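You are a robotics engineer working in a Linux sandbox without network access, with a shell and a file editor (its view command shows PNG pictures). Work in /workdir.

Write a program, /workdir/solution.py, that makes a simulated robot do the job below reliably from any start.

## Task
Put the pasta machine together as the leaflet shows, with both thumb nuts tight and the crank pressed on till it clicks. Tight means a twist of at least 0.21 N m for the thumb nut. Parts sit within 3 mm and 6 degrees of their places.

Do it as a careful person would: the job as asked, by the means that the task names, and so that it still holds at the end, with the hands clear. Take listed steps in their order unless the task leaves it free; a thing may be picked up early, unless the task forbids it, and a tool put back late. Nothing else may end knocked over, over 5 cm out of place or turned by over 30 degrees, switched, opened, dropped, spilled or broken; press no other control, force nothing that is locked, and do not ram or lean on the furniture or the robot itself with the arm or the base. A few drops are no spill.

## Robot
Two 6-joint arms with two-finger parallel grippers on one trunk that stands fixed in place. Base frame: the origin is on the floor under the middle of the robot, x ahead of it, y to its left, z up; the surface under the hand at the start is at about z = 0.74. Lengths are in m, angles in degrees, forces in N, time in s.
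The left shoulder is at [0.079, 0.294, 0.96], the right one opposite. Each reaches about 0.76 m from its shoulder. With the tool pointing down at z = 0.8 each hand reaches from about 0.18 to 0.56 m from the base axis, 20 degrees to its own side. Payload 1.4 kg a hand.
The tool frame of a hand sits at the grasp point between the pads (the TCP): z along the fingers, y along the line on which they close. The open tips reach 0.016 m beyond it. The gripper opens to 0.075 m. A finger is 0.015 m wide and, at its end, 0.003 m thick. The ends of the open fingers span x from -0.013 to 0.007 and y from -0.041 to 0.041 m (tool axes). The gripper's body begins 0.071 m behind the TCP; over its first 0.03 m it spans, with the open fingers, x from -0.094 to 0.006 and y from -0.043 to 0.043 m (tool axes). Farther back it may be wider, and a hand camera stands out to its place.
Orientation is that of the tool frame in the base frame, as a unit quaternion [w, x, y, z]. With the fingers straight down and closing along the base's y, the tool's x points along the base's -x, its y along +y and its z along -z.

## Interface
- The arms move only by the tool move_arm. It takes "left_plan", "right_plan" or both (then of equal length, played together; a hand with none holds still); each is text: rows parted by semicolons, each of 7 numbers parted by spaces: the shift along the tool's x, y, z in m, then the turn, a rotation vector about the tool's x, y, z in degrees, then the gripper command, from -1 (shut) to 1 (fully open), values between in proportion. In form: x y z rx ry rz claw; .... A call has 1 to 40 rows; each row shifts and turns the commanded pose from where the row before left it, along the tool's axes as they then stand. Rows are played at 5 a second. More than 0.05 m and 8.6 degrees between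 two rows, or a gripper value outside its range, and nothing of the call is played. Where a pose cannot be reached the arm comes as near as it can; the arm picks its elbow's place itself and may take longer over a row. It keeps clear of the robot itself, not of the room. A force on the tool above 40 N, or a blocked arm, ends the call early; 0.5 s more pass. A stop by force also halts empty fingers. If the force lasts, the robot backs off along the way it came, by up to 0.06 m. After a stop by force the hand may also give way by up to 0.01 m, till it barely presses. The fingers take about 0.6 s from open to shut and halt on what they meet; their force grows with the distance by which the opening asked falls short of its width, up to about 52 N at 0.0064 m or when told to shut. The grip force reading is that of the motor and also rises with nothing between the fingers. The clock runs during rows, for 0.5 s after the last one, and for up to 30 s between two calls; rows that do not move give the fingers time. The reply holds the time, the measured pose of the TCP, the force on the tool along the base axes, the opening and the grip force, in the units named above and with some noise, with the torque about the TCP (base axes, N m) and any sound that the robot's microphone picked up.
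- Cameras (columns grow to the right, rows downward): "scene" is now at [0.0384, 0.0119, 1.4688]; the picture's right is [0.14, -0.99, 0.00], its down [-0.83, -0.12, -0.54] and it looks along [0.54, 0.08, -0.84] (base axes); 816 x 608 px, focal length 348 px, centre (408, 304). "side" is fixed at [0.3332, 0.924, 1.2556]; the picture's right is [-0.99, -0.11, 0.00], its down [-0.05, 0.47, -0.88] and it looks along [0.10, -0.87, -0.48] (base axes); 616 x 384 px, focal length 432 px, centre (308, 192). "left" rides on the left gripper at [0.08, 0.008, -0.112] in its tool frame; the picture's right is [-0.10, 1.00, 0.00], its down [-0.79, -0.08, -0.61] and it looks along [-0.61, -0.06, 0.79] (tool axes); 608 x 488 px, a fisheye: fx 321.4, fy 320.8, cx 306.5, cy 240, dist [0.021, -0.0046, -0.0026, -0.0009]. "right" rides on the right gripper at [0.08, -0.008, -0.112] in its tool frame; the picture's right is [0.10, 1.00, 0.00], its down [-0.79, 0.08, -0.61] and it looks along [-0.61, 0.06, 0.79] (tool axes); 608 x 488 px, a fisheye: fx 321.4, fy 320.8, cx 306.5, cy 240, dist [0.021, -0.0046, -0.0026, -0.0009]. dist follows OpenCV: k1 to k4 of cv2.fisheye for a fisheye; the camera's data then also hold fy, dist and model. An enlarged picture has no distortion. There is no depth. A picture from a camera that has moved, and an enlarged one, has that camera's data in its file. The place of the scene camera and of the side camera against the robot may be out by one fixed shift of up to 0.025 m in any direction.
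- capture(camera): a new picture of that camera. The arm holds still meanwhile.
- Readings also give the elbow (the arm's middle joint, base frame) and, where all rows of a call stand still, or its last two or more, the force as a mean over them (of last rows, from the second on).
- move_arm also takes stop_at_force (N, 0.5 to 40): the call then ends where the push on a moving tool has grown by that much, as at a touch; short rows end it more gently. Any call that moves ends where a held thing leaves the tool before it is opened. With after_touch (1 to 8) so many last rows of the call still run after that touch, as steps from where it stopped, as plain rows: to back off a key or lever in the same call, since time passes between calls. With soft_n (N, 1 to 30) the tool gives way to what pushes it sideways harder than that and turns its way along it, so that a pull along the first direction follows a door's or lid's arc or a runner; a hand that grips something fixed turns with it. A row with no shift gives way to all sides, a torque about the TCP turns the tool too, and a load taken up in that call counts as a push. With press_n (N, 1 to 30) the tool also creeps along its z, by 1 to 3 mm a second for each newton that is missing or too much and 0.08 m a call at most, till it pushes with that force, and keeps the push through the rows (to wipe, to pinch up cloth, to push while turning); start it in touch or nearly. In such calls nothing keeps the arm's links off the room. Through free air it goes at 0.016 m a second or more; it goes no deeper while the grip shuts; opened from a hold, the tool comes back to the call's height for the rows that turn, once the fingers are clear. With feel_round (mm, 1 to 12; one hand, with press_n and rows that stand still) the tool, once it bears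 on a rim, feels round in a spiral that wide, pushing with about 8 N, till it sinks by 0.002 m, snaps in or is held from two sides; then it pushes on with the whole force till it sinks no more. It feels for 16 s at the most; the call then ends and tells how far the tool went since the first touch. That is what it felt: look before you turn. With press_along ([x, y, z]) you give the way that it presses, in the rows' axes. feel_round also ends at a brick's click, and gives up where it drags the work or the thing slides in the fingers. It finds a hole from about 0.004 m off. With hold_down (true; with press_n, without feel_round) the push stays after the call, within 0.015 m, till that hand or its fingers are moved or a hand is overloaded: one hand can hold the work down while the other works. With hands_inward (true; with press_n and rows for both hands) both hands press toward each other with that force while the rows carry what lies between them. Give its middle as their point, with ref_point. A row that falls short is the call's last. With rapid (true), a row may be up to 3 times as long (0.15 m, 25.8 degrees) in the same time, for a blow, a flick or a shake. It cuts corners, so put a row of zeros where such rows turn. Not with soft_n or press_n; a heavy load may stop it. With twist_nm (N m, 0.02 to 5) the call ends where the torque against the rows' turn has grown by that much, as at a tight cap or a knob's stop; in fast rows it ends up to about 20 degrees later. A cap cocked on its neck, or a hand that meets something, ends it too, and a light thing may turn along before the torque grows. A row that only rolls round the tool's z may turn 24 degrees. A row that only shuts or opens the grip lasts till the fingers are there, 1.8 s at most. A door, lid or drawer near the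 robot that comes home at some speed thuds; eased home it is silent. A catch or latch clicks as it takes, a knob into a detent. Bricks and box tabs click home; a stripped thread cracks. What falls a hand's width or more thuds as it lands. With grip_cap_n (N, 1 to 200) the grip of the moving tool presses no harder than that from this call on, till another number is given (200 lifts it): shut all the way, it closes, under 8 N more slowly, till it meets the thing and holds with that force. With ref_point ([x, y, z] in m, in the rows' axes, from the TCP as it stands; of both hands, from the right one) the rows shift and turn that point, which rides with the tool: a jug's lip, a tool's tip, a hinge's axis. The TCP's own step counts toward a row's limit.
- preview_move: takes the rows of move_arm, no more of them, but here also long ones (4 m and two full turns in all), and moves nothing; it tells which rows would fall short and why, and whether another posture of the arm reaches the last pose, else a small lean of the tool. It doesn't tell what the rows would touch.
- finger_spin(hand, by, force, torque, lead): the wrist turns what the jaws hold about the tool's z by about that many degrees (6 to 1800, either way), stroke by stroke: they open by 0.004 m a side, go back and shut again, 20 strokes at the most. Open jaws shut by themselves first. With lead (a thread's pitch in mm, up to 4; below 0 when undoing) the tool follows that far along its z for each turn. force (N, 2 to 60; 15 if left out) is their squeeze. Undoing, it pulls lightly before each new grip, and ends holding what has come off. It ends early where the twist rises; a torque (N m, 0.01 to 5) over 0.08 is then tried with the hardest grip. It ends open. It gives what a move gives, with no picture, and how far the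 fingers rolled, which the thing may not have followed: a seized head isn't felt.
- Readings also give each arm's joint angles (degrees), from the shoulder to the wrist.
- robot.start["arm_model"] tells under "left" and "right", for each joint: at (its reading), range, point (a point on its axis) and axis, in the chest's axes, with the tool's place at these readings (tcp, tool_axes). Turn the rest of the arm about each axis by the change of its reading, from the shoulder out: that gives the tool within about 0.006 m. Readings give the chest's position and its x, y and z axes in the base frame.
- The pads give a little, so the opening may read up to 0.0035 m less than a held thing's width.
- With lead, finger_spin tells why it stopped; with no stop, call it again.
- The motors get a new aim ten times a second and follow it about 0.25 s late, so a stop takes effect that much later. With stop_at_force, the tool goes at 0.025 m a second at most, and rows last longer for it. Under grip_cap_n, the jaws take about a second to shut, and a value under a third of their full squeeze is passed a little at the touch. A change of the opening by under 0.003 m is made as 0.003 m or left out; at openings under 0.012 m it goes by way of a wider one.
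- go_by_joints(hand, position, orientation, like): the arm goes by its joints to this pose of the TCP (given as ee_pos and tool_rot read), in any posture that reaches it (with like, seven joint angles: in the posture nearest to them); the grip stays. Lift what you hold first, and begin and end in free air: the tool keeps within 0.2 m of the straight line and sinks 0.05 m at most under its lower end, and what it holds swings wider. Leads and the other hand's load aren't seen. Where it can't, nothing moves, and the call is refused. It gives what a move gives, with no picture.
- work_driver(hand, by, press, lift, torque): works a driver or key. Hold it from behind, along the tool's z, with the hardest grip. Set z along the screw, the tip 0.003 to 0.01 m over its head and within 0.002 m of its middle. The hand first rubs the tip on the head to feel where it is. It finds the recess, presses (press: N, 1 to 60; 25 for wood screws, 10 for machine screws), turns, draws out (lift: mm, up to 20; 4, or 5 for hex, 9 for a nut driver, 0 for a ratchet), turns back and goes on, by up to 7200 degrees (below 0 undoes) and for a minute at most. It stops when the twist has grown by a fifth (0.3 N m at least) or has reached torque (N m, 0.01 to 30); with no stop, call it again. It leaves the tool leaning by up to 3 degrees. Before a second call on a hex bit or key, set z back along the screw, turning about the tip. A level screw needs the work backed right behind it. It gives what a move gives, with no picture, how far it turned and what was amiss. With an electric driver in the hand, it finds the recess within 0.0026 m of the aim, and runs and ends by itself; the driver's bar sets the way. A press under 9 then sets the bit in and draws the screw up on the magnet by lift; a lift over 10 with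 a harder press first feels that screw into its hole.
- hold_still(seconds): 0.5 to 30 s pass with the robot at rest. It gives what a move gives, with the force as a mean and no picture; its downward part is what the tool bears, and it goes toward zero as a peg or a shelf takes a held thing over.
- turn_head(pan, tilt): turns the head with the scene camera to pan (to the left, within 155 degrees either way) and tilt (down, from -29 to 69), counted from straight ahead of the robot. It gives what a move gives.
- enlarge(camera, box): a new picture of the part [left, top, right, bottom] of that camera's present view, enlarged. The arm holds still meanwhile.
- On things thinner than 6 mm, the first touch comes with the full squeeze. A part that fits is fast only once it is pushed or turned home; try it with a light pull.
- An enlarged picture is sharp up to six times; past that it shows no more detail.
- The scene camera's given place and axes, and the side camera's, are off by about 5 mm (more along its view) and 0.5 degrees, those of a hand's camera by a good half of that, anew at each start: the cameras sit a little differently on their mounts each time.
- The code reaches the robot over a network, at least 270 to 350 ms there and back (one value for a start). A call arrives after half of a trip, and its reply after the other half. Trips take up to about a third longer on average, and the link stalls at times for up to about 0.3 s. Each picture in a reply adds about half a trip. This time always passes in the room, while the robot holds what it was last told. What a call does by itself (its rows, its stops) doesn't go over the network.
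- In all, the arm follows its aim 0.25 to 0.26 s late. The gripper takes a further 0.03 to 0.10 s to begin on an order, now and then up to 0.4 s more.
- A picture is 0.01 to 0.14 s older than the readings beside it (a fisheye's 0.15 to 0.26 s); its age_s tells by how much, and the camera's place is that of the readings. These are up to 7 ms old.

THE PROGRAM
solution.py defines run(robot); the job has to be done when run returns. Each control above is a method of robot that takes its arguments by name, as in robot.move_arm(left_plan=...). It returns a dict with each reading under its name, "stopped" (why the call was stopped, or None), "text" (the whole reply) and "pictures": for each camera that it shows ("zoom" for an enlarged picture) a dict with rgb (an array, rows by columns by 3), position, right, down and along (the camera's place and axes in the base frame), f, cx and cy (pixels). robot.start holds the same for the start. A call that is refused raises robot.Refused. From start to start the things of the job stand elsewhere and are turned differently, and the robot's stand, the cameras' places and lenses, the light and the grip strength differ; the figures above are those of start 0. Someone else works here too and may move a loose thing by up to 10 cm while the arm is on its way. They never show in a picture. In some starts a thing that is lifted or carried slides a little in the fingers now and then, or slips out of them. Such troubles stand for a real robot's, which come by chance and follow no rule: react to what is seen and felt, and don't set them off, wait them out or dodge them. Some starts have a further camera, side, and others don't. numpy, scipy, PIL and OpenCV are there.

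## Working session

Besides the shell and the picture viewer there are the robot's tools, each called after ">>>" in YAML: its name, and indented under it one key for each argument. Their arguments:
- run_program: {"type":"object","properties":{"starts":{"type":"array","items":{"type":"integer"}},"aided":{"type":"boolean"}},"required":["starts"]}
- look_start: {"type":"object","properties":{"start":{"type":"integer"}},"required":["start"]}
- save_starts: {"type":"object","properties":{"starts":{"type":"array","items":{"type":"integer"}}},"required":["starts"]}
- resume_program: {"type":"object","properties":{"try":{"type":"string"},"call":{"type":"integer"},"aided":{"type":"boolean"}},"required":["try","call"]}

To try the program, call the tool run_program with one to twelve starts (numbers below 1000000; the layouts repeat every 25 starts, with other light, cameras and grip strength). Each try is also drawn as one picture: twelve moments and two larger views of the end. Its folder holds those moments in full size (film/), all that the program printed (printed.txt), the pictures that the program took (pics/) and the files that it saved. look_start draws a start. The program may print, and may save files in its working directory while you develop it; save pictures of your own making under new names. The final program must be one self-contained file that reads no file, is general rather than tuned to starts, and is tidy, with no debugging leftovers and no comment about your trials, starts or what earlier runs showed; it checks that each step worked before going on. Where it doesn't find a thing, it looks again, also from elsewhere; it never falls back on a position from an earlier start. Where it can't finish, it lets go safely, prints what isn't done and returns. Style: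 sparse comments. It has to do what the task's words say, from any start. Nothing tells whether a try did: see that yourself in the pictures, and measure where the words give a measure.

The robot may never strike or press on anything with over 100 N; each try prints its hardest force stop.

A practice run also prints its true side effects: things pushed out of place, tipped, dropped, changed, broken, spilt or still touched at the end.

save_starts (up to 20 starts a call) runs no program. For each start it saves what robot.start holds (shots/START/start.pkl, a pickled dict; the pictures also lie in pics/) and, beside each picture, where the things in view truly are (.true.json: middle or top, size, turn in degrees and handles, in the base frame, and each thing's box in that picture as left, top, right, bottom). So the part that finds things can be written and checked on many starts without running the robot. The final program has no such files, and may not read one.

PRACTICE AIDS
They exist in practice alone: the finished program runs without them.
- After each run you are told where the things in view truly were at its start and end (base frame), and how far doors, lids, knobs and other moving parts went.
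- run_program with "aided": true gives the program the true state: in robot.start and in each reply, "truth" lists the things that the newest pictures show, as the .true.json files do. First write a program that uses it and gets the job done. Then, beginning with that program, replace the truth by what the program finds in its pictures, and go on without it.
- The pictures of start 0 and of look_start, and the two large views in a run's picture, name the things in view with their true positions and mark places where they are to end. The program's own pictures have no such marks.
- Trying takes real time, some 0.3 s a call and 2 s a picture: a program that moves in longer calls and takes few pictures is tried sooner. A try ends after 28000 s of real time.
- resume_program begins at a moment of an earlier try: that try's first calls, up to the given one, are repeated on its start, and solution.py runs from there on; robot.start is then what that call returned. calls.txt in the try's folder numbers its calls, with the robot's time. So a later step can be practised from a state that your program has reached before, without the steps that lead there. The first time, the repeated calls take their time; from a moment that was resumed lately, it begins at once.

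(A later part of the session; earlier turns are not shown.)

View /workdir/tmp/m.png

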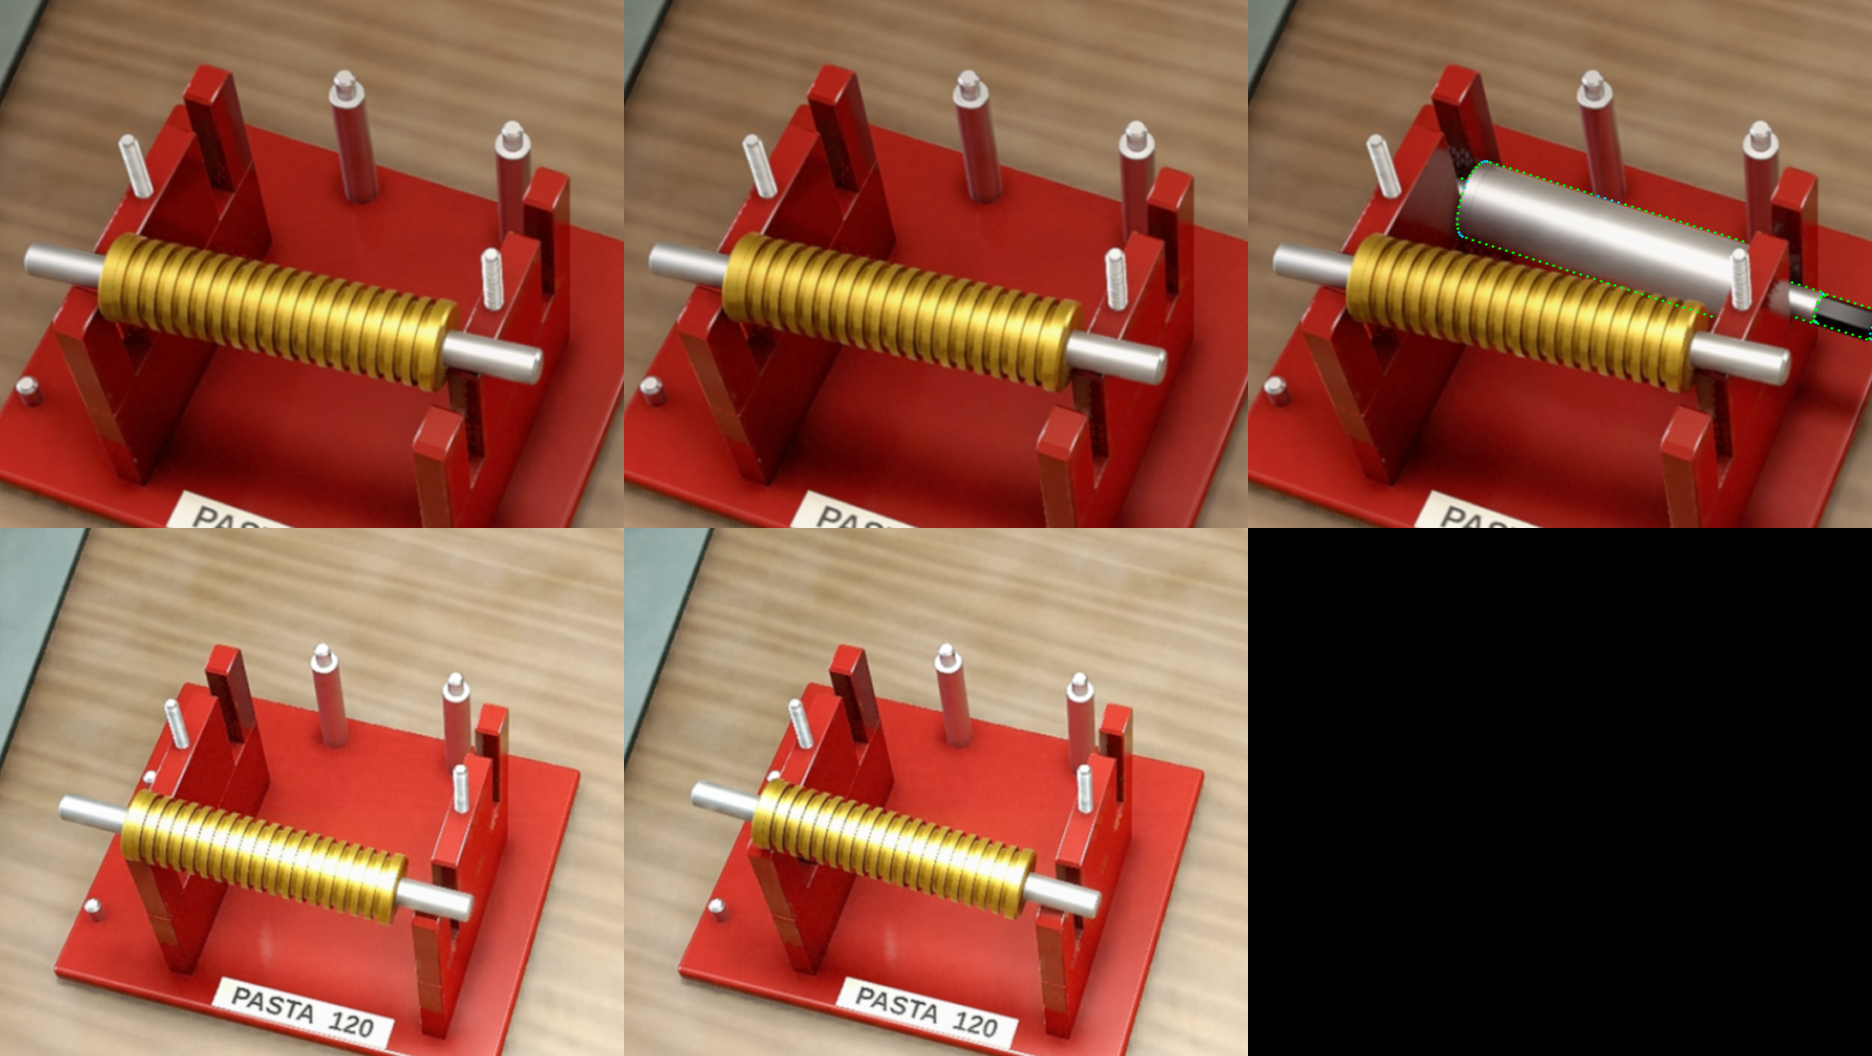

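```bash
cd /workdir; cat src/80_fit.py
```

```text
# ---------------------------------------------------------------- putting a part into its seat

def landmarks(arm, machine, F, place, others):
    """Points round a place in the machine, and the nearest of its edges that the hand's camera sees."""
    lens = arm.lens.placed(arm.camera_at(arm.q))
    points = outline(lens, machine, F, [(hand_shape(arm.opening), arm.pose), *others], step=8).points
    nearest = np.argsort(np.linalg.norm(points - place, axis=1))[:70]
    return apply(F, np.vstack([place + 0.025 * CUBE, points[nearest]]))


class Approach:
    """A held part on its way into a seat, with the frame as this hand's camera places it."""

    def __init__(self, job, arm, seat, option):
        self.job, self.arm, self.seat, self.frame = job, arm, seat, job.scene.frame
        self.tool, self.like, self.load = seat.options.tools[option], seat.options.parts[option], arm.load

    @property
    def place(self):
        return self.seat.kind.nearest(self.like, self.tool @ self.load.pose)

    def aim(self, distance, aside=np.zeros(3), yaw=0):
        """The tool pose that holds the part at a distance from its seat."""
        turned = turn(self.seat.way, yaw, self.like[:3, 3])
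        return self.frame @ shift(self.seat.way * distance + aside) @ turned @ self.place @ inv(self.load.pose)

    def offset(self):
        """How far the part is from its seat along the way in, and how far to the side."""
        away = (inv(self.frame) @ self.arm.pose @ self.load.pose)[:3, 3] - self.like[:3, 3]
        return away @ self.seat.way, away - (away @ self.seat.way) * self.seat.way

    def shortfall(self):
        """How far from its seat the part stays because the fingers, as they hold it, come to rest on the machine."""
        scene, levels = self.job.scene, np.arange(0, self.seat.entry + 0.014, MM)
        tools = scene.frame @ inv(self.frame) @ np.array([self.aim(level) for level in levels])
        points = scene.points(apply(scene.frame, self.like[:3, 3]), self.load.part)
        return (levels + MM)[clearance(tools, self.load.width, self.load.width, points) < 0].max(initial=0)

    def look(self, first=False):
        """Measures anew where the machine stands and how the part sits in the hand."""
        arm, part = self.arm, self.arm.load.part
        machine, others = self.job.scene.machine(self.frame)
        around = landmarks(arm, machine, self.frame, self.seat.back(self.seat.entry)[:3, 3], [part.body, *others])
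        view, hand = arm.look(np.vstack([around, padded(part.kind.shape, arm.pose @ arm.load.pose, 5 * MM)]))
        self.job.study_load(arm, view, [(machine, self.frame), *others])
        self.load, doubt = arm.load, 1 + lean_of(arm.pose) / 20
        spread = np.r_[8, 8, doubt, [0.3 * doubt] * 2, 1.5] if first else doubt * np.array([0.5, 0.5, 0.3, 0.1, 0.1, 0.3])
        reach = 0.015 if first else 3 * MM
        found = refine(view, machine, self.frame, spread, [hand, part.body, *others], reach, 1.2 * MM, 0.3 * first)
        seat = self.seat.pose[:3, 3]  #dev
        show("aim", view, [(machine, found.pose), part.body], [hand, *others], found.support, (apply(found.pose, seat) - apply(self.frame, seat)) / MM, np.degrees(logm(found.pose @ inv(self.frame))))  #dev
        if found.support > 0.25:
            self.frame = found.pose
        elif first:
            raise Trouble("the frame is not where it was")

    def line_up(self):
        job, arm, entry = self.job, self.arm, self.seat.entry
        note("shortfall", self.shortfall() / MM)  #dev
        if self.shortfall() > 0.6 * entry:
            raise Trouble(f"the {self.seat.label} sits badly in the hand")
        back = self.frame[:3, :3] @ self.seat.side_step + 0.025 * Z
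        job.travel(arm, job.backed(arm, self.aim(entry + 0.014), back, arm.opening), 3 * MM)
        self.look(True)
        job.scene.set_frame(self.frame)
        arm.go(self.aim(entry + 0.014), 1.5 * MM)
        arm.go(self.aim(entry + 6 * MM), MM, 0.004, 2)
        note("hover", self.offset()[0] / MM, self.offset()[1] / MM, arm.sag)  #dev
        self.look()
        mark(job, "hover", approach=self)  #dev

    def advance(self, *legs, step=0.004, push=0):
        poses, path = [self.arm.pose, *(self.aim(*leg) for leg in legs)], []
        for start, end in zip(poses, poses[1:]):
            path += list(self.arm.straight(end, step, start))
        force = (-push * self.frame[:3, :3] @ self.seat.way, self.load.pose[:3, 3])
        stopped = self.arm.follow(path, [[force]] * len(path))
        self.job.check_load(self.arm)
        if stopped:
            raise Trouble(f"the {self.arm.name} arm was stopped: {stopped}")
        return self.offset()

    def shove(self, level, aside):
        """Bears on the part a little harder, and rocks it."""
        round_about = [aside + 3 * MM * unit(spiral(i, self.seat.way)) for i in range(1, 5)]
        return self.advance(*((level - 3 * MM, side) for side in (*round_about, aside)), step=0.008, push=3)

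    def feed(self, level):
        """Pushes the part in gently; where it is caught, shoves it, or lifts it and tries a little to the side."""
        stroke, misses, lag, home = 8 * MM, 0, np.zeros(3), 1.2 * self.seat.stop + 2.2 * MM + 0.8 * self.shortfall()
        for _ in range(19):
            aside, yaw = 0.62 * MM * spiral(misses, self.seat.way), 0.3 * np.sqrt(misses) * np.sin(1.7 * misses)
            goal, lifts = max(level - stroke, -5 * MM), [(level + 5 * MM, aside + lag, yaw)] * (stroke < 0.01)
            level, landed = self.advance(*lifts, (goal, aside + lag, yaw))
            note("peck", misses, goal / MM, "->", level / MM, aside / MM, landed / MM, np.degrees(logm(inv(self.frame) @ self.arm.pose @ self.arm.load.pose @ inv(self.place))))  #dev
            caught = level > goal + 3.5 * MM
            if level < home + 2 * MM or (caught and misses % 2):
                before, (level, beside) = level, self.shove(level, landed)
                note("shove", level / MM, beside / MM)  #dev
                if level < before - 4 * MM:
                    caught, lag = False, beside - aside
            if level < home or (caught and misses % 4 == 3):
                near = level < home  #dev
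                self.look()
                level = self.offset()[0]
                note("home?" if near else "level", level / MM, self.offset()[1] / MM)  #dev
                if level < home + 0.6 * MM:
                    return
            stroke, misses = 7 * MM if caught else 0.018, misses + caught
            lag = lag + 0.4 * caught * np.clip(aside - landed, -1.5 * MM, 1.5 * MM)
        raise Trouble(f"the {self.seat.label} does not go in")

    def thread(self):
        """Sets a nut on its stud and turns it a little, until a light pull no longer lifts it."""
        above = self.seat.entry + 4 * MM
        start, end = max(((12, -12), (24, 0), (0, -24), (4, -4)), key=lambda yaws: min(3, *self.arm.solve(
            np.array([self.aim(above, yaw=yaw) for yaw in yaws]))[1]))
        for misses in range(12):
            aside = 0.8 * MM * spiral(misses)
            down = self.advance((above, aside, start), (MM, aside, start), (MM, aside, end), step=0.003)[0]
            up = self.advance((down + 9 * MM, aside, end))[0]
            note("thread", misses, down / MM, up / MM, self.offset()[1] / MM)  #dev
            if up < down + 3.5 * MM and down < self.seat.entry - 2 * MM:
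                return
            if misses % 3 == 2:
                self.look()
        raise Trouble(f"the {self.seat.label} does not take")

    def lower(self):
        """Leads the crank's handle down in a light grip; left to swing, the crank would creep off its shaft."""
        arm, scene, inward = self.arm, self.job.scene, -self.frame[:3, 0]
        tool, points = shift(2 * MM * inward) @ arm.pose, scene.points(arm.pose[:3, 3], self.load.part)
        ways = [lowered(arm, tool, tool @ self.load.pose, tilt, np.linspace(0, 1, 17)[1:], points) for tilt in TILTS]
        tools = max((tools[:np.cumprod(free).sum()] for tools, free in ways), key=len)
        note("lower", [np.cumprod(free).sum() for _, free in ways])  #dev
        if len(tools):
            arm.grip(0, 7)
            stopped = arm.follow(arm.joints(tools), [[(3 * inward, np.zeros(3))]] * len(tools))
            note("lowered", stopped, untwist(inv(tools[-1]) @ arm.pose)[:3] / MM, np.degrees(untwist(inv(tools[-1]) @ arm.pose)[3:]), arm.opening / MM, arm.value("finger_force"))  #dev
            show("lowered", arm.look()[0], [])  #dev

    def insert(self, begun):
        """Feeds the part in, if need be a second time; a part that slips out here may still be in its seat."""
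        for last in (False, True):
            if last or not begun:
                self.line_up()
            try:
                if self.seat.kind.name == "nut":
                    return self.thread()
                self.feed(min(self.offset()[0], self.seat.entry + MM))
                return self.lower() if self.seat.kind.name == "crank" else None
            except Trouble:
                if not self.arm.load:
                    self.job.scene.parts.append(self.load.part)
                    return
                self.advance((self.seat.entry + 0.014, self.offset()[1]))
                if last:
                    raise


class Fitter(Handler):
    def mount(self, arm, seat, option):
        """Puts the held part into its seat, lets go and looks; if it is not home, takes it once more."""
        approach, part, clicks = Approach(self, arm, seat, option), arm.load.part, self.link.clicks
        for again in (False, True):
            approach.insert(again)
            load, arm.load, crank, short = approach.load, None, seat.kind.name == "crank", approach.shortfall()
            arm.follow([arm.q])
            part.seat, seat.part = seat.pose if crank else approach.place, part
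            seat.fast = not seat.stop or (crank and self.link.clicks > clicks)
            self.scene.set_frame(approach.frame)
            self.let_go(arm, 0.04 if crank else load.width + FREE_GAP + MM)
            G, M = self.confirm(arm, seat)
            if again or seat.stop or seat.holds(M, part.seat):
                return
            note("AGAIN", seat.label)  #dev
            tool = G @ shift(short * seat.way) @ M @ inv(load.pose)
            try:
                self.grasp(arm, part, tool, load.width + 2 * MM)
            except Trouble:
                self.confirm(arm, seat)
                return
            part.seat, seat.part, seat.fast = None, None, False
            arm.load = load._replace(pose=self.squared(inv(arm.pose) @ G @ M, load.pose))
            approach.load, approach.frame = arm.load, G

    def confirm(self, arm, seat):
        """Inspects a fitted part, if need be from farther off; a seat that is plainly empty counts as empty again."""
        expected = 0.6 * seat.stop * (not seat.fast)
        absent, present = (0.22, 0.33) if seat.kind.round or seat.stop else (0.36, 0.45)
        for back in (0, 0.04):
            if back:
                self.withdraw(arm, -back * arm.pose[:3, 2])
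            G, M, support = self.inspect(arm, seat, expected)
            if support > present:
                return G, M
        if support < absent:
            self.scene.parts.remove(seat.part)
            seat.part, seat.fast = None, False
            raise Trouble(f"the {seat.label} is not in its seat")
        return G, seat.part.seat

    def inspect(self, arm, seat, expected=0.0):
        """The frame's pose and a fitted part's pose in it by the hand's camera, and their support (NaN if hidden)."""
        part, shape, F = seat.part, seat.kind.shape, self.scene.frame
        machine, others = self.scene.machine(F, part)
        crank = seat.kind.name == "crank"
        places, play = shift(seat.way * expected) @ part.seat @ spin(0, np.arange(0, 360, 30 if crank else 360)), 1 + crank
        around = landmarks(arm, machine, F, seat.pose[:3, 3], [(shape, F @ places[0]), *others])
        view, hand = arm.look(np.vstack([around, *(padded(shape, F @ place, 5 * MM) for place in places)]))
        spread = (3, 3, play ** 2 / 2, 0.2, 0.2, 1)
        G = refine(view, machine, F, spread, [hand, (shape, F @ places[0]), *others], 5 * MM * play, 1.2 * MM).pose
        others, fits = [hand, (machine, G), *self.scene.machine(G, part)[1]], []
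        for place in places:
            fits.append(refine(view, shape, G @ place, play * np.r_[1.5, 1.5, 2.5, 3, 3, 3], others, 6 * MM * play, MM, 0.4))
            if fits[-1].support > 0.35:
                break
        found = max(fits, key=lambda found: found.support)
        M = seat.kind.nearest(inv(G) @ found.pose, part.seat)
        show("seated", view, [(shape, found.pose), (machine, G)], [hand, *others[2:]], seat.label, found.support, (M - part.seat)[:3, 3] / MM, np.degrees(logm(M @ inv(part.seat))), in_view(view, shape, G @ places[0], [], others))  #dev
        return G, M, found.support if in_view(view, shape, G @ places[0], [], others) > 0.2 else np.nan

    def stroke_for(self, seat):
        """The arm, and the tool poses in the frame, for the longest stroke that turns a nut clockwise."""
        scene, best = self.scene, (0, None, None)
        points = scene.points(apply(scene.frame, seat.pose[:3, 3]), seat.part)
        for G, width, _ in grips_at((0, 0, 11.5), Y, 27, np.arange(-45, 46, 7.5), {10: 0}):
            G = shift(max(3.5 * MM - extremes(G[None], width)[0, :8, 2].min(), 0) * Z) @ G
            tools = seat.pose @ spin(2, np.arange(0, -360, -7.5)) @ G
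            free = clearance(scene.frame @ tools, width, width + 0.016, points) > 2 * MM
            for arm in self.arms:
                ok = np.tile(free & (arm.solve(scene.frame @ tools)[1] > 4), 2)
                for good, run in itertools.groupby(range(len(ok)), ok.__getitem__):
                    run = np.array(list(run)) % len(tools)
                    worth = good * min(len(run), 27) * (1 - lean_of(G) / 90) / (1 + norm(arm.pose[:3, 3] - seat.part.middle))
                    if worth > best[0] and len(run) > 2:
                        best = (worth, arm, tools[run[max(len(run) - 27, 0) // 2:][:27]])
        if best[1] is None:
            raise Trouble(f"no hand can turn the {seat.label}")
        return best[1:]

    def tighten(self, seat):
        """Runs a nut down stroke by stroke, until the wrist's give shows about 0.45 N m or the fingers slip."""
        arm, tools = self.stroke_for(seat)
        wide, middle = 0.043, len(tools) // 2
        note("stroke", arm.name, len(tools) * 7.5, lean_of(tools[0]))  #dev
        arm.set_opening(wide)
        self.travel(arm, self.backed(arm, self.scene.frame @ tools[middle], 0.04 * Z, wide), 3 * MM)
        G, M, support = self.inspect(arm, seat, 3 * MM)
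        centre = np.clip((M - seat.pose)[:3, 3], -MM, MM) * (X + Y) * (support > 0.35)
        path = arm.joints(G @ shift(centre) @ tools)
        arm.go(arm.tool_at(path[middle]), step=0.012)
        at, turned, strained, torque, peak = middle, 0, 0, 0.0, 0.0
        while turned < 2900 and strained < 150 and peak < 0.45:
            arm.run(path[at::-1], 1.5 * MM, 2)
            arm.grip(0)
            if not 0.022 < arm.opening < 0.030:
                self.let_go(arm, wide)
                raise Trouble(f"the {seat.label} was not gripped")
            at = 0
            while at < len(path) - 1 and strained < 150 and peak < 0.45:
                steps = path[at + 1:at + (3 if torque > 0.15 else 6)]
                arm.follow(steps)
                at, turned, torque = at + len(steps), turned + 7.5 * len(steps), arm.twist() / -tools[0, 2, 2]
                note("turn", turned, torque, arm.opening / MM, arm.value("ft_torque")[2], (arm.pose - arm.tool_at(path[at]))[:3, 3] / MM)  #dev
                if turned > 900 or torque > 0.3:
                    peak, strained = max(peak, torque), strained + 7.5 * len(steps) * bool(strained or torque > 0.22)
            arm.grip(wide)
        self.let_go(arm, wide)
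        _, M, support = self.inspect(arm, seat)
        note("tightened", turned, strained, peak)  #dev
        if peak < 0.3 or (support > 0.35 and (M - seat.pose)[2, 3] > 3.8 * MM):
            raise Trouble(f"the {seat.label} is not tight")
        seat.fast = True

    def poke(self, pokes, arm, others=()):
        """The cost of the arm's best way to push, and its tool pose in the frame."""
        scene, F = self.scene, self.scene.frame
        tools, costs = F @ pokes.tools, pokes.costs(arm, F[None], scene.fixtures)[0]
        around = gather([*scene.fixtures, *(part.body for part in scene.loose()), *others], F[:3, 3], 0, 0.6, scene.cloth)
        few = np.argsort(costs + scene.shunned(tools))[:min(np.isfinite(costs).sum(), 60)]
        for rank, i in enumerate(few):
            bodies = arm.bodies(arm.solve(tools[i])[0])[1:]
            room = min(shape.distance(apply(inv(M), around)).min() for shape, M in bodies)
            if room > (0.04 if others else 0.012):
                return costs[i] + rank / 20, pokes.tools[i]
        return np.inf, None

    def brace(self, arm, other):
        """Holds the machine down with the shut fingers, if they can get at it beside the other arm."""
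        tool = self.poke(BRACES, arm, other.bodies())[1]
        if tool is None:
            return False
        T = self.scene.frame @ tool
        arm.set_opening(0)
        self.move(arm, self.backed(arm, T, 0.03 * Z, 0), 2 * MM, other.bodies())
        arm.touch(T, -Z, 6 * MM)
        q = arm.q
        for share in (0.5, 1):
            stopped = arm.bear(q, share * BRACES.force)
            note("brace", arm.name, share, stopped, (arm.pose - T)[:3, 3] / MM, arm.value("ft_force"))  #dev
        return True

    def poise(self, pokes, seat):
        """Sets the finger tips of the best placed hand on a fitted part; gives the arm, its pose, and the way back."""
        scene, ways = self.scene, [self.poke(pokes, arm) for arm in self.arms]
        side = int(np.argmin([cost for cost, _ in ways]))
        arm, tool, back = self.arms[side], ways[side][1], -unit(pokes.force)
        if tool is None:
            raise Trouble(f"no hand can push the {seat.label} home")
        scene.failures.append(scene.frame @ tool)
        before = shift((seat.stop + 0.012) * back) @ tool
        arm.set_opening(pokes.opening or FULL_GAP)
        self.travel(arm, self.backed(arm, scene.frame @ before, scene.frame[:3, :3] @ back * 0.028, pokes.opening), 3 * MM)
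        G = self.confirm(arm, seat)[0] if seat.stop else self.inspect(arm, seat)[0]
        arm.grip(pokes.opening)
        arm.go(G @ before, 1.5 * MM, 0.012)
        arm.touch(G @ tool, -G[:3, :3] @ back, 2 * MM)
        return arm, G @ tool, G[:3, :3] @ back

    def nudge(self, seat):
        """Pushes a gear back against its plate, in case it has crept along its shaft."""
        pokes = NUDGES[seat.label]
        arm, T, out = self.poise(pokes, seat)
        before = arm.pose  #dev
        arm.bear(arm.q, -norm(pokes.force) * out)
        note("nudged", seat.label, arm.name, lean_of(T), *(((P - T)[:3, 3] @ self.scene.frame[:3, :3]) / MM for P in (before, arm.pose)))  #dev
        self.ease(arm, out)

    def press(self, seat):
        """Pushes the crank on with the finger tips, ever harder, until it clicks."""
        clicks, braced = self.link.clicks, False
        arm, T, out = self.poise(PRESSES, seat)
        other = self.arms[arm is self.arms[0]]
        try:
            braced = self.brace(other, arm)
            for force in range(6, 44, 3):
                away = (arm.pose - T)[:3, 3]
                if self.link.clicks > clicks or norm(np.cross(away, out)) > 9 * MM or away @ out < -0.018:
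                    break
                stopped = arm.bear(arm.joints(shift(away @ out * out) @ T), -force * out)
                note("press", force, stopped, (arm.pose - T)[:3, 3] @ self.scene.frame[:3, :3] / MM, self.link.clicks, arm.value("ft_force") @ self.scene.frame[:3, :3], (arm.command - arm.read))  #dev
                if stopped:
                    break
        finally:
            seat.fast = self.link.clicks > clicks
            self.ease(arm, out)
            if braced:
                self.ease(other, Z)
        arm.grip(FULL_GAP)  #dev
        self.inspect(arm, seat)  #dev
        if not seat.fast:
            raise Trouble("the crank has not clicked")
```

```bash
cd /workdir; cp -r src tmp/src043; cat dev/ed.py; cat dev/harness.py; cat dev/fakesim.py; sed -n 1,60p src/15_parts.py
```

```text
def sub(f,a,b,n=1):
    f=f if f.startswith('/') else '/workdir/src/'+f+'.py'*(not f.endswith('.py'))
    s=open(f).read(); assert a in s,(f,a); open(f,'w').write(s.replace(a,b,n))
def between(f,a,b,new):
    f=f if f.startswith('/') else '/workdir/src/'+f+'.py'*(not f.endswith('.py'))
    s=open(f).read(); i=s.index(a); j=s.index(b,i+1) if b else len(s); open(f,'w').write(s[:i]+new+s[j:])
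import os; os.environ.setdefault('OPENBLAS_NUM_THREADS','1'); os.environ.setdefault('OMP_NUM_THREADS','1')
import lib, traceback, resource
from lib import *
cv2.setNumThreads(1)
S=dict(n=0,t=0,k=0); T0=time.time()
def fmt(x):
    if isinstance(x,(float,np.floating)): return f'{x:.4g}' if abs(x)<.1 else f'{x:.2f}'
    if isinstance(x,np.ndarray): return '['+' '.join(f'{v:.2f}' if isinstance(v,(float,np.floating)) else str(v) for v in x.ravel())+']'
    if isinstance(x,(tuple,list)): return '('+' '.join(map(fmt,x))+')'
    return str(x)
def note(*a): LOG.write(f"{S['n']} "+' '.join(map(fmt,a))+'\n'); LOG.flush()
def show(name,view,items,others=(),*a):
    note('SEE',name,*a); k=min(1.5,800/max(view.image.shape))
    cv2.imwrite(f"see/{S['n']:04d}_{name}.jpg",draw(view,items,k,others,.75)[...,::-1])
    pickle.dump(dict(pose=view.pose,white=view.white,items=items,others=list(others),pic=S.get('pic')),open(f"see/{S['n']:04d}_{name}.pkl",'wb'))
def show_survey(sc,v):
    note('SURVEY',sc.frame[:2,3]*1e3,heading(sc.frame[:3,0]),*[f'{p.kind.name[:4]}{p.merit:.2f}' for p in sc.loose()])
    im=draw(v,[p.body for p in sc.parts]+[(FRAME,sc.frame)],.75,sc.fixtures,.75); cv2.imwrite(f"see/{S['n']:04d}_survey.jpg",im[...,::-1])
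def mark(job,label='',**k):
    note('MARK',label,f"t={S['t']:.0f} real={time.time()-T0:.0f} cpu={time.process_time():.0f}"); pickle.dump((job,k),open(f"ck/{S['n']}.pkl",'wb'))
def track(a):
    with open('track.pkl','ab') as f: pickle.dump(dict(n=S['n'],t=S['t'],name=a.name,cmd=a.command.copy(),read=a.read.copy(),q=a.q,pose=a.pose,sag=a.sag.copy(),w=np.r_[a.value('ft_force'),a.value('ft_torque')],gap=a.opening,grip=float(a.value('finger_force'))),f)
lib.track=track
lib.note,lib.show,lib.show_survey,lib.mark=note,show,show_survey,mark
class Counting:
    def __init__(s,rb): s.rb=rb; s.start=rb.start; s.Refused=rb.Refused
    def __getattr__(s,name):
        f=getattr(s.rb,name)
        def g(**k):
            S['n']+=1
            try: r=f(**k)
            except s.rb.Refused as e: note('REFUSED',name,e); raise
            S['t']=r.get('time',S['t']); S['r']=r
            if r.get('pictures') and name in('capture','enlarge'):
                p=dict(list(r['pictures'].values())[0]); p['rgb']=cv2.imencode('.png',p['rgb'],[cv2.IMWRITE_PNG_COMPRESSION,1])[1]; pickle.dump(p,open(f"raw/{S['n']}.pkl",'wb')); S['pic']=S['n']
            RAW.write(f"{S['n']} {name} { {a:(b if not isinstance(b,str) else b.count(';')+1) for a,b in k.items()} } | "+' '.join(f'{a}={r[a]}' for a in r if a not in KNOWN and r[a] is not None)+'\n'); RAW.flush()
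            return r
        return g
KNOWN={'text','pictures','arm_model','truth','chest position','chest axes','head pan, tilt'}|{f'{h}_{k}' for h in('left','right') for k in('ee_pos','tool_rot','ft_force','ft_torque','finger_gap','finger_force','joint angles','elbow')}
def run(robot,main,resume):
    global LOG,RAW
    for d in('see','ck','raw'): os.makedirs(d,exist_ok=True)
    LOG=open('log.txt','w'); RAW=open('raw.txt','w'); rb=Counting(robot); copyreg.pickle(Counting,lambda c:(int,(0,))); extra={}
    if resume:
        S['n']=int(resume[1]); job,extra=load(f'/workdir/runs/{resume[0]}/ck/{resume[1]}.pkl'); job.link.robot=rb; job.__class__=getattr(lib,'Job',lib.Handler)
    else: job=getattr(lib,'Job',lib.Handler)(rb)
    g=dict(vars(lib)); g.update(extra); g['S']=S; exec(main,g)
    try: g['main'](job)
    except Exception: note(traceback.format_exc()); print(traceback.format_exc()[-700:])
    (note if os.path.exists(f"ck/{S['n']}.pkl") else mark)(*(() if os.path.exists(f"ck/{S['n']}.pkl") else (job,)),'end'); note('mem',resource.getrusage(resource.RUSAGE_SELF).ru_maxrss//1024)
"""kinematic stand-in for the robot with stubbed vision: catches logic errors offline. usage: fakesim.py layout main"""
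import lib, traceback
from lib import *
cv2.setNumThreads(1); Linkage.STIFFNESS=Linkage.STIFFNESS*1e6; Arm.STICK=Arm.PLAY=0
class Sim:
    class Refused(Exception): pass
    def __init__(s,n):
        s.start=load(f'/workdir/shots/{n}/start.pkl'); s.truth=load(f'/workdir/data/scene{n}.pkl'); s.r={k:v for k,v in s.start.items() if k!='pictures'}
        s.L={h:Linkage(s.start,h) for h in('left','right')}; s.q={h:s.L[h].from_listed(s.start[h+'_joint angles']) for h in s.L}; s.held={}; s.gap={h:.075 for h in s.L}; s.n=0; s.t=0
        s.frame=Part(KINDS['frame'],s.truth.frame); s.things=[s.frame]+s.truth.parts; s.cmd={h:s.L[h].forward(s.q[h]) for h in s.L}; s.worst=[]
    def out(s,**k):
        s.n+=1
        for h,L in s.L.items():
            T=L.forward(s.q[h]); a=np.zeros(7); a[L.LISTED]=s.q[h]*L.signs+L.zeros
            s.r.update({h+'_ee_pos':T[:3,3],h+'_tool_rot':np.roll(Rotation.from_matrix(T[:3,:3]).as_quat(),1),h+'_joint angles':a,h+'_finger_gap':s.gap[h]})
        return {**s.r,'stopped':None,'text':'','time':s.t,**k}
    def move_arm(s,**k):
        extra={}
        for h,L in s.L.items():
            rows=[np.array(r.split(),float) for r in k.get(h+'_plan','').split(';') if r.strip()]; assert len(rows)<=40; s.t+=.2*len(rows)+.4
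            for r in rows:
                assert norm(r[:3])<=.05*(1+2*k.get('rapid',0)) and norm(r[3:6])<=8.6*(1+2*k.get('rapid',0)), r
                s.cmd[h]=s.cmd[h]@twist(np.r_[r[:3],np.radians(r[3:6])]); q,m=L.inverse(s.cmd[h])
                if m<-.5: extra['out of reach']=1; print('REACH',s.n,q); s.cmd[h]=L.forward(s.q[h]); break
                if 'stop_at_force' in k or 'press_n' in k or s.contact(h,q): continue
                s.q[h]=q; T=s.cmd[h]; want=(r[6]+1)/2*.075
                if h in s.held:
                    p,rel=s.held[h]; old=p.pose; p.pose=old if hasattr(p,"fixed") else T@rel
                    if p is s.frame:
                        p.pose=levelled(p.pose)
                        for o in s.things[1:]:
                            if FRAME.bound.distance(apply(inv(old),[o.middle]))[0]<0: o.pose=p.pose@inv(old)@o.pose
                    if want>s.gap[h]+.001:
                        del s.held[h]; s.gap[h]=want; P=apply(p.pose,p.kind.shape.skin()); dz=(P[:,2]-s.truth.floor(P,.004)).min()
                        if p is not s.frame and dz<.002: p.pose=shift(0,0,-dz+p.kind.lift*(dz>0))@p.pose
                        if p.kind.name=='crank' and dz>.01: p.pose=pose(s.frame.pose,p.pose[:3,3])
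                    continue
                for p in s.things[::-1] if want<s.gap[h] else ():
                    if p is not s.frame and not p.kind.round and p.kind.shape.bound.distance(apply(inv(p.pose),[apply(T,[0,0,.01])]))[0]<.004:
                        ax=[a for a in (*p.pose[:3,:3].T,*-p.pose[:3,:3].T)]; a=max(ax,key=lambda a:a@T[:3,1]); c=apply(T,[0,0,.01]); p.pose=shift(c)@swing(a,T[:3,1])@shift(-c)@p.pose
                    P=apply(inv(T)@p.pose,p.kind.shape.skin(2*MM)); P=P[(np.abs(P[:,0])<.007)&(P[:,2]<.016)&(P[:,2]>-.02)&(np.abs(P[:,1])<s.gap[h]/2)]
                    if len(P) and np.ptp(P[:,1])>want: s.gap[h]=np.ptp(P[:,1])-.001; s.held[h]=(p,shift(0,-(P[:,1].max()+P[:,1].min())/2,0)@inv(T)@p.pose); break
                else: s.gap[h]=want
        return s.out(**extra)
    def contact(s,h,q): return False
    def hold_still(s,seconds): s.t+=seconds; return s.out()
    def finger_spin(s,hand,**k): s.held.pop(hand,0); s.gap[hand]+=.008; return s.out(stopped='twist',text='the twist rose')
    def capture(s,camera): return s.out(pictures={camera:s.start['pictures'][camera]})
    def enlarge(s,camera,box): return s.out(pictures={'zoom':s.start['pictures'][camera]})
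def install(sim,job):
    def nearest(view,shape,M):
        W=np.eye(4)
        for a in job.arms:
            if gap(view.pose,inv(a.pose)@a.camera_at(a.q))[0]<1e-4: W=inv(a.pose)
        c=[(norm(apply(W,p.middle)-apply(M,shape.middle)),i) for i,p in enumerate(sim.things) if p.kind.shape is shape or (p is sim.frame and shape.solids[0] is FRAME.solids[0])]; d,i=min(c); p=sim.things[i]
        return Fit(p.kind.nearest(W@p.pose,M),.8,90,.8) if d<.02 else Fit(M,.1,9,.1)
    lib.refine=lib.fit=lambda view,shape,M,*a,**k: nearest(view,shape,M)
    lib.agreement=lambda *a: .9
    def search(view,kind,count,region,floor,known,tilt=8,hints=(),trust=None):
        return [(.8,p.pose) for p in sim.things if p.kind is kind and within(region,p.middle) and not overlaps(kind.shape,p.pose,known) and in_sight([STAND],view.pose[:3,3],apply(p.pose,kind.shape.skin())).mean()>.6]
    lib.search=search; lib.stitch=lambda link,c: link.picture('scene')
    def bench(sc,p):
        for k in('frame','eye','white','bench','region','mats','fixtures'): setattr(sc,k,getattr(sim.truth,k))
        return True
    Scene.find_bench=bench
    def table(sc,view,arms):
        sc.cloth=sim.truth.cloth; g=2*MM; ax=np.arange(-.7,.7,g); c=sc.region.mean(0); P=np.stack(np.meshgrid(c[0]+ax,c[1]+ax,[MAT_Z]),-1)[:,:,0]
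        step=cv2.morphologyEx(np.float32(sc.floor(P)),cv2.MORPH_GRADIENT,np.ones((3,3)))>MM; bare=np.uint8(within(sc.outline((-.005,.04),.04),P)&~step)
        for q in [*sc.cloth,*(apply(M,[x,0,0]) for k,M in sc.cradles for x in(-.075,0,.075) if k.lift)]: cv2.circle(bare,[int(v) for v in (q[:2]-P[0,0,:2])/g],6,0,-1)
        sc.bare=(bare>0,P[0,0,:2],g)
    Scene.map_table=table; Mover.balance=lambda *a:None
    Approach.thread=lambda s: s.advance((s.seat.stop,)) and None
    Arm.twist=lambda s: .5*-s.pose[2,2]
    bear=Arm.bear
    def bear2(s,q,force,rows=2): job.link.clicks+=norm(force)>25; return bear(s,q,force,rows)
    Arm.bear=bear2
    adv=Approach.advance
    Approach.advance=lambda s,*legs,**k: adv(s,*[(max(l[0],s.seat.stop*(s.seat.kind.name=='crank')),*l[1:]) for l in legs],**k)
    low=Approach.lower
    def lower(s):
        p=sim.held[s.arm.name][0]; p.pose=sim.frame.pose@s.seat.pose; p.fixed=True; low(s)
    Approach.lower=lower
    rake=Handler.rake
    def rake2(s,arm,part,T,stroke):
        p=min(sim.things[1:],key=lambda p:norm(p.middle-part.middle)); p.pose=shift(stroke)@p.pose; lib.note('RAKE',part.kind.name,arm.name,lean_of(T),stroke); rake(s,arm,part,T,stroke)
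    Handler.rake=rake2
    lib.identify=lambda *a,**k:(0,None)
    tight=Fitter.tighten
    def tighten(s,seat):
        p=min(sim.things[1:],key=lambda p:norm(p.middle-seat.part.middle)); p.pose=sim.frame.pose@seat.pose; p.fixed=True; tight(s,seat)
    Fitter.tighten=tighten
def go(n,main,verbose=1):
    import harness
    sim=Sim(n); job=getattr(lib,'Job',Handler)(sim); install(sim,job); lib.show=lib.show_survey=lib.mark=lambda *a,**k:None
    log=open(f'/workdir/tmp/fake{n}.txt','w'); lib.note=lambda *a:(log.write(f'{sim.n} '+' '.join(map(harness.fmt,a))+'\n'),log.flush()); t=time.time()
    g=dict(vars(lib)); g['job']=job; g['sim']=sim
    try: exec(main,g)
    except Exception: print(n,traceback.format_exc()[-900:])
    job.link.robot=None; pickle.dump(job,open(f'/workdir/tmp/fake{n}.pkl','wb'))
    print(n,'calls',sim.n,'simtime',round(sim.t),'cpu',round(time.time()-t),'fitted',len(job.scene.fitted()),flush=True)
def _go(n): go(n,sys.argv[2] if len(sys.argv)>2 else 'job.assemble()')
if __name__=='__main__':
    from multiprocessing import Pool
    Pool(2,maxtasksperchild=1).map(_go,eval(sys.argv[1]),1)
# ---------------------------------------------------------------- the machine's parts (mm)

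SIDES = (-1, 1)
PLATES, MID_Y, SLOTS = (-51.2, 81.2), -18.5, (-54.5, 17.5)
PLATE_TOP, STUD_TOP, LOW_AXLE, HIGH_AXLE, THROW = 132.5, 166, 79.8, 110.4, 52.2


def frame_shape():
    solids = [Box((-115, 115), (-93.5, 93.5), (0, 12), RED, 2), Box((-30.3, 60.3), (-90.7, -74.5), (12, 12.2), WHITE, 0)]
    for x in PLATES:
        xs = (x - 6, x + 6)
        solids += [Box(xs, MID_Y + np.array([-60, 60]), (11, 73.3), RED, 0.6),
                   Rod(2, (x, MID_Y), (PLATE_TOP, STUD_TOP), 3, STEEL)]
        solids += [Box(xs, MID_Y + np.array(ys), (72.3, PLATE_TOP), RED)
                   for ys in ((-60, -42.4), (-29.6, 29.6), (42.4, 60))]
    for s in SIDES:
        post, dowel = (15 + 35 * s, 78), (-104.6, MID_Y + 40 * s)
        solids += [Rod(2, post, (12, 82), 7, STEEL), Rod(2, post, (82, 92), 3.8, STEEL),
                   Rod(2, dowel, (12, 23.3), 4, STEEL, (True, False)), Rod(2, dowel, (23.3, 24.8), (4, 2.5), STEEL)]
    return Shape(solids)


def roller_shape(material, end=90.6, *extra):
    return Shape([Rod(0, (0, 0), (-59, 59), 15.2, material), Rod(0, (0, 0), (-90.6, end), 6, STEEL), *extra])


def bore(k, centre, span, radius):
    return Rod(k, centre, (span[0] - 0.05, span[1] + 0.05), radius, HOLE)


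SHAPES = {
    "frame": frame_shape(),
    "grooved roller": roller_shape(BRASS),
    "smooth roller": roller_shape(STEEL),
    "drive roller": roller_shape(STEEL, 81.6, Rod(0, (0, 0), (81.6, 103.5), 5.7, BLACK)),
    "gear": Shape([Rod(0, (0, 0), (-7, 7), 15.53, CREAM), bore(0, (0, 0), (-7, 7), 7.3)], 0.4),
    "block": Shape([Box((-9.5, 9.5), (-11, 11), (0, 12), BRASS, 0.5),
                    Box((-5.75, 5.75), (-5.9, 5.9), (-16.5, 0), BRASS, 0.5),
                    *(Box((6.6 * s, 9.6 * s), (-11, 11), (-4.8, 0), BRASS, 0.5) for s in SIDES)]),
    "keeper": Shape([Box((-13.5, 13.5), (-52.8, 52.8), (0, 10), BLACK), bore(2, (0, 0), (0, 10), 3.66),
                     *(Box((10.3 * s, 13.5 * s), (-52.8, 52.8), (-4, 0), BLACK, 0.5) for s in SIDES)]),
    "nut": Shape([Rod(2, (0, 0), (4.8, 16.8), 13.6, STEEL), Rod(2, (0, 0), (0, 4.8), 7.7, STEEL, (True, False)),
                  bore(2, (0, 0), (0, 16.8), 3.1)], 0.25),
    "feed table": Shape([Box((-56.1, 56.1), (-24.1, 24.1), (0, 12), WOOD),
                         *(bore(2, (35 * s, 0), (0, 12), 4.4) for s in SIDES)]),
    "guard": Shape([Box((0, 4), (-62.6, 62.6), (0, 121), RED), Box((0, 24.7), (-62.6, 62.6), (117, 121), RED),
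                    Box((-22.6, 0), (-62.6, 62.6), (0, 6), RED), Box((0.3, 16.8), (-6.8, 6.8), (121, 143.4), BLACK, 2),
                    *(Box((0, 24.7), (58.6 * s, 62.6 * s), (0, 121), RED) for s in SIDES),
                    *(bore(2, (-12.8, 40 * s), (0, 6), 4.8) for s in SIDES)]),
    "crank": Shape([Rod(0, (0, 0), (0, 20.9), 10.9, STEEL), bore(0, (0, 0), (0, 2), 7.9),
                    Box((20.9, 25.3), (-11, 11), (-THROW - 2, 2), STEEL, 0.5),
                    Box((20.9, 25.3), (-3, 3), (-THROW - 10, 10), STEEL, 0.5),
                    *(Rod(0, (3 * s, z), (20.9, 25.3), 8, STEEL) for z in (2, -THROW - 2) for s in SIDES),
                    Rod(0, (0, -THROW), (25.3, 30.3), (7.6, 10.7), BLACK, (False, False)),
                    Rod(0, (0, -THROW), (30.3, 64.8), 10.7, BLACK, (False, False)),
                    Rod(0, (0, -THROW), (64.8, 68.8), (10.7, 7.6), BLACK, (False, True))]),
    "mat": Shape([Box((-170, 170), (-135, 135), (0, 9), MAT, 1)], 1),
    "leaflet": Shape([Box((0, 3), (-210, 210), (0, 300), WHITE)], 2),
    "stand": Shape([Box((-80, 162), (-432, 432), (795, 859), OTHER), Rod(2, (0, 0), (600, 795), 75, OTHER)], berth=9),
}
```

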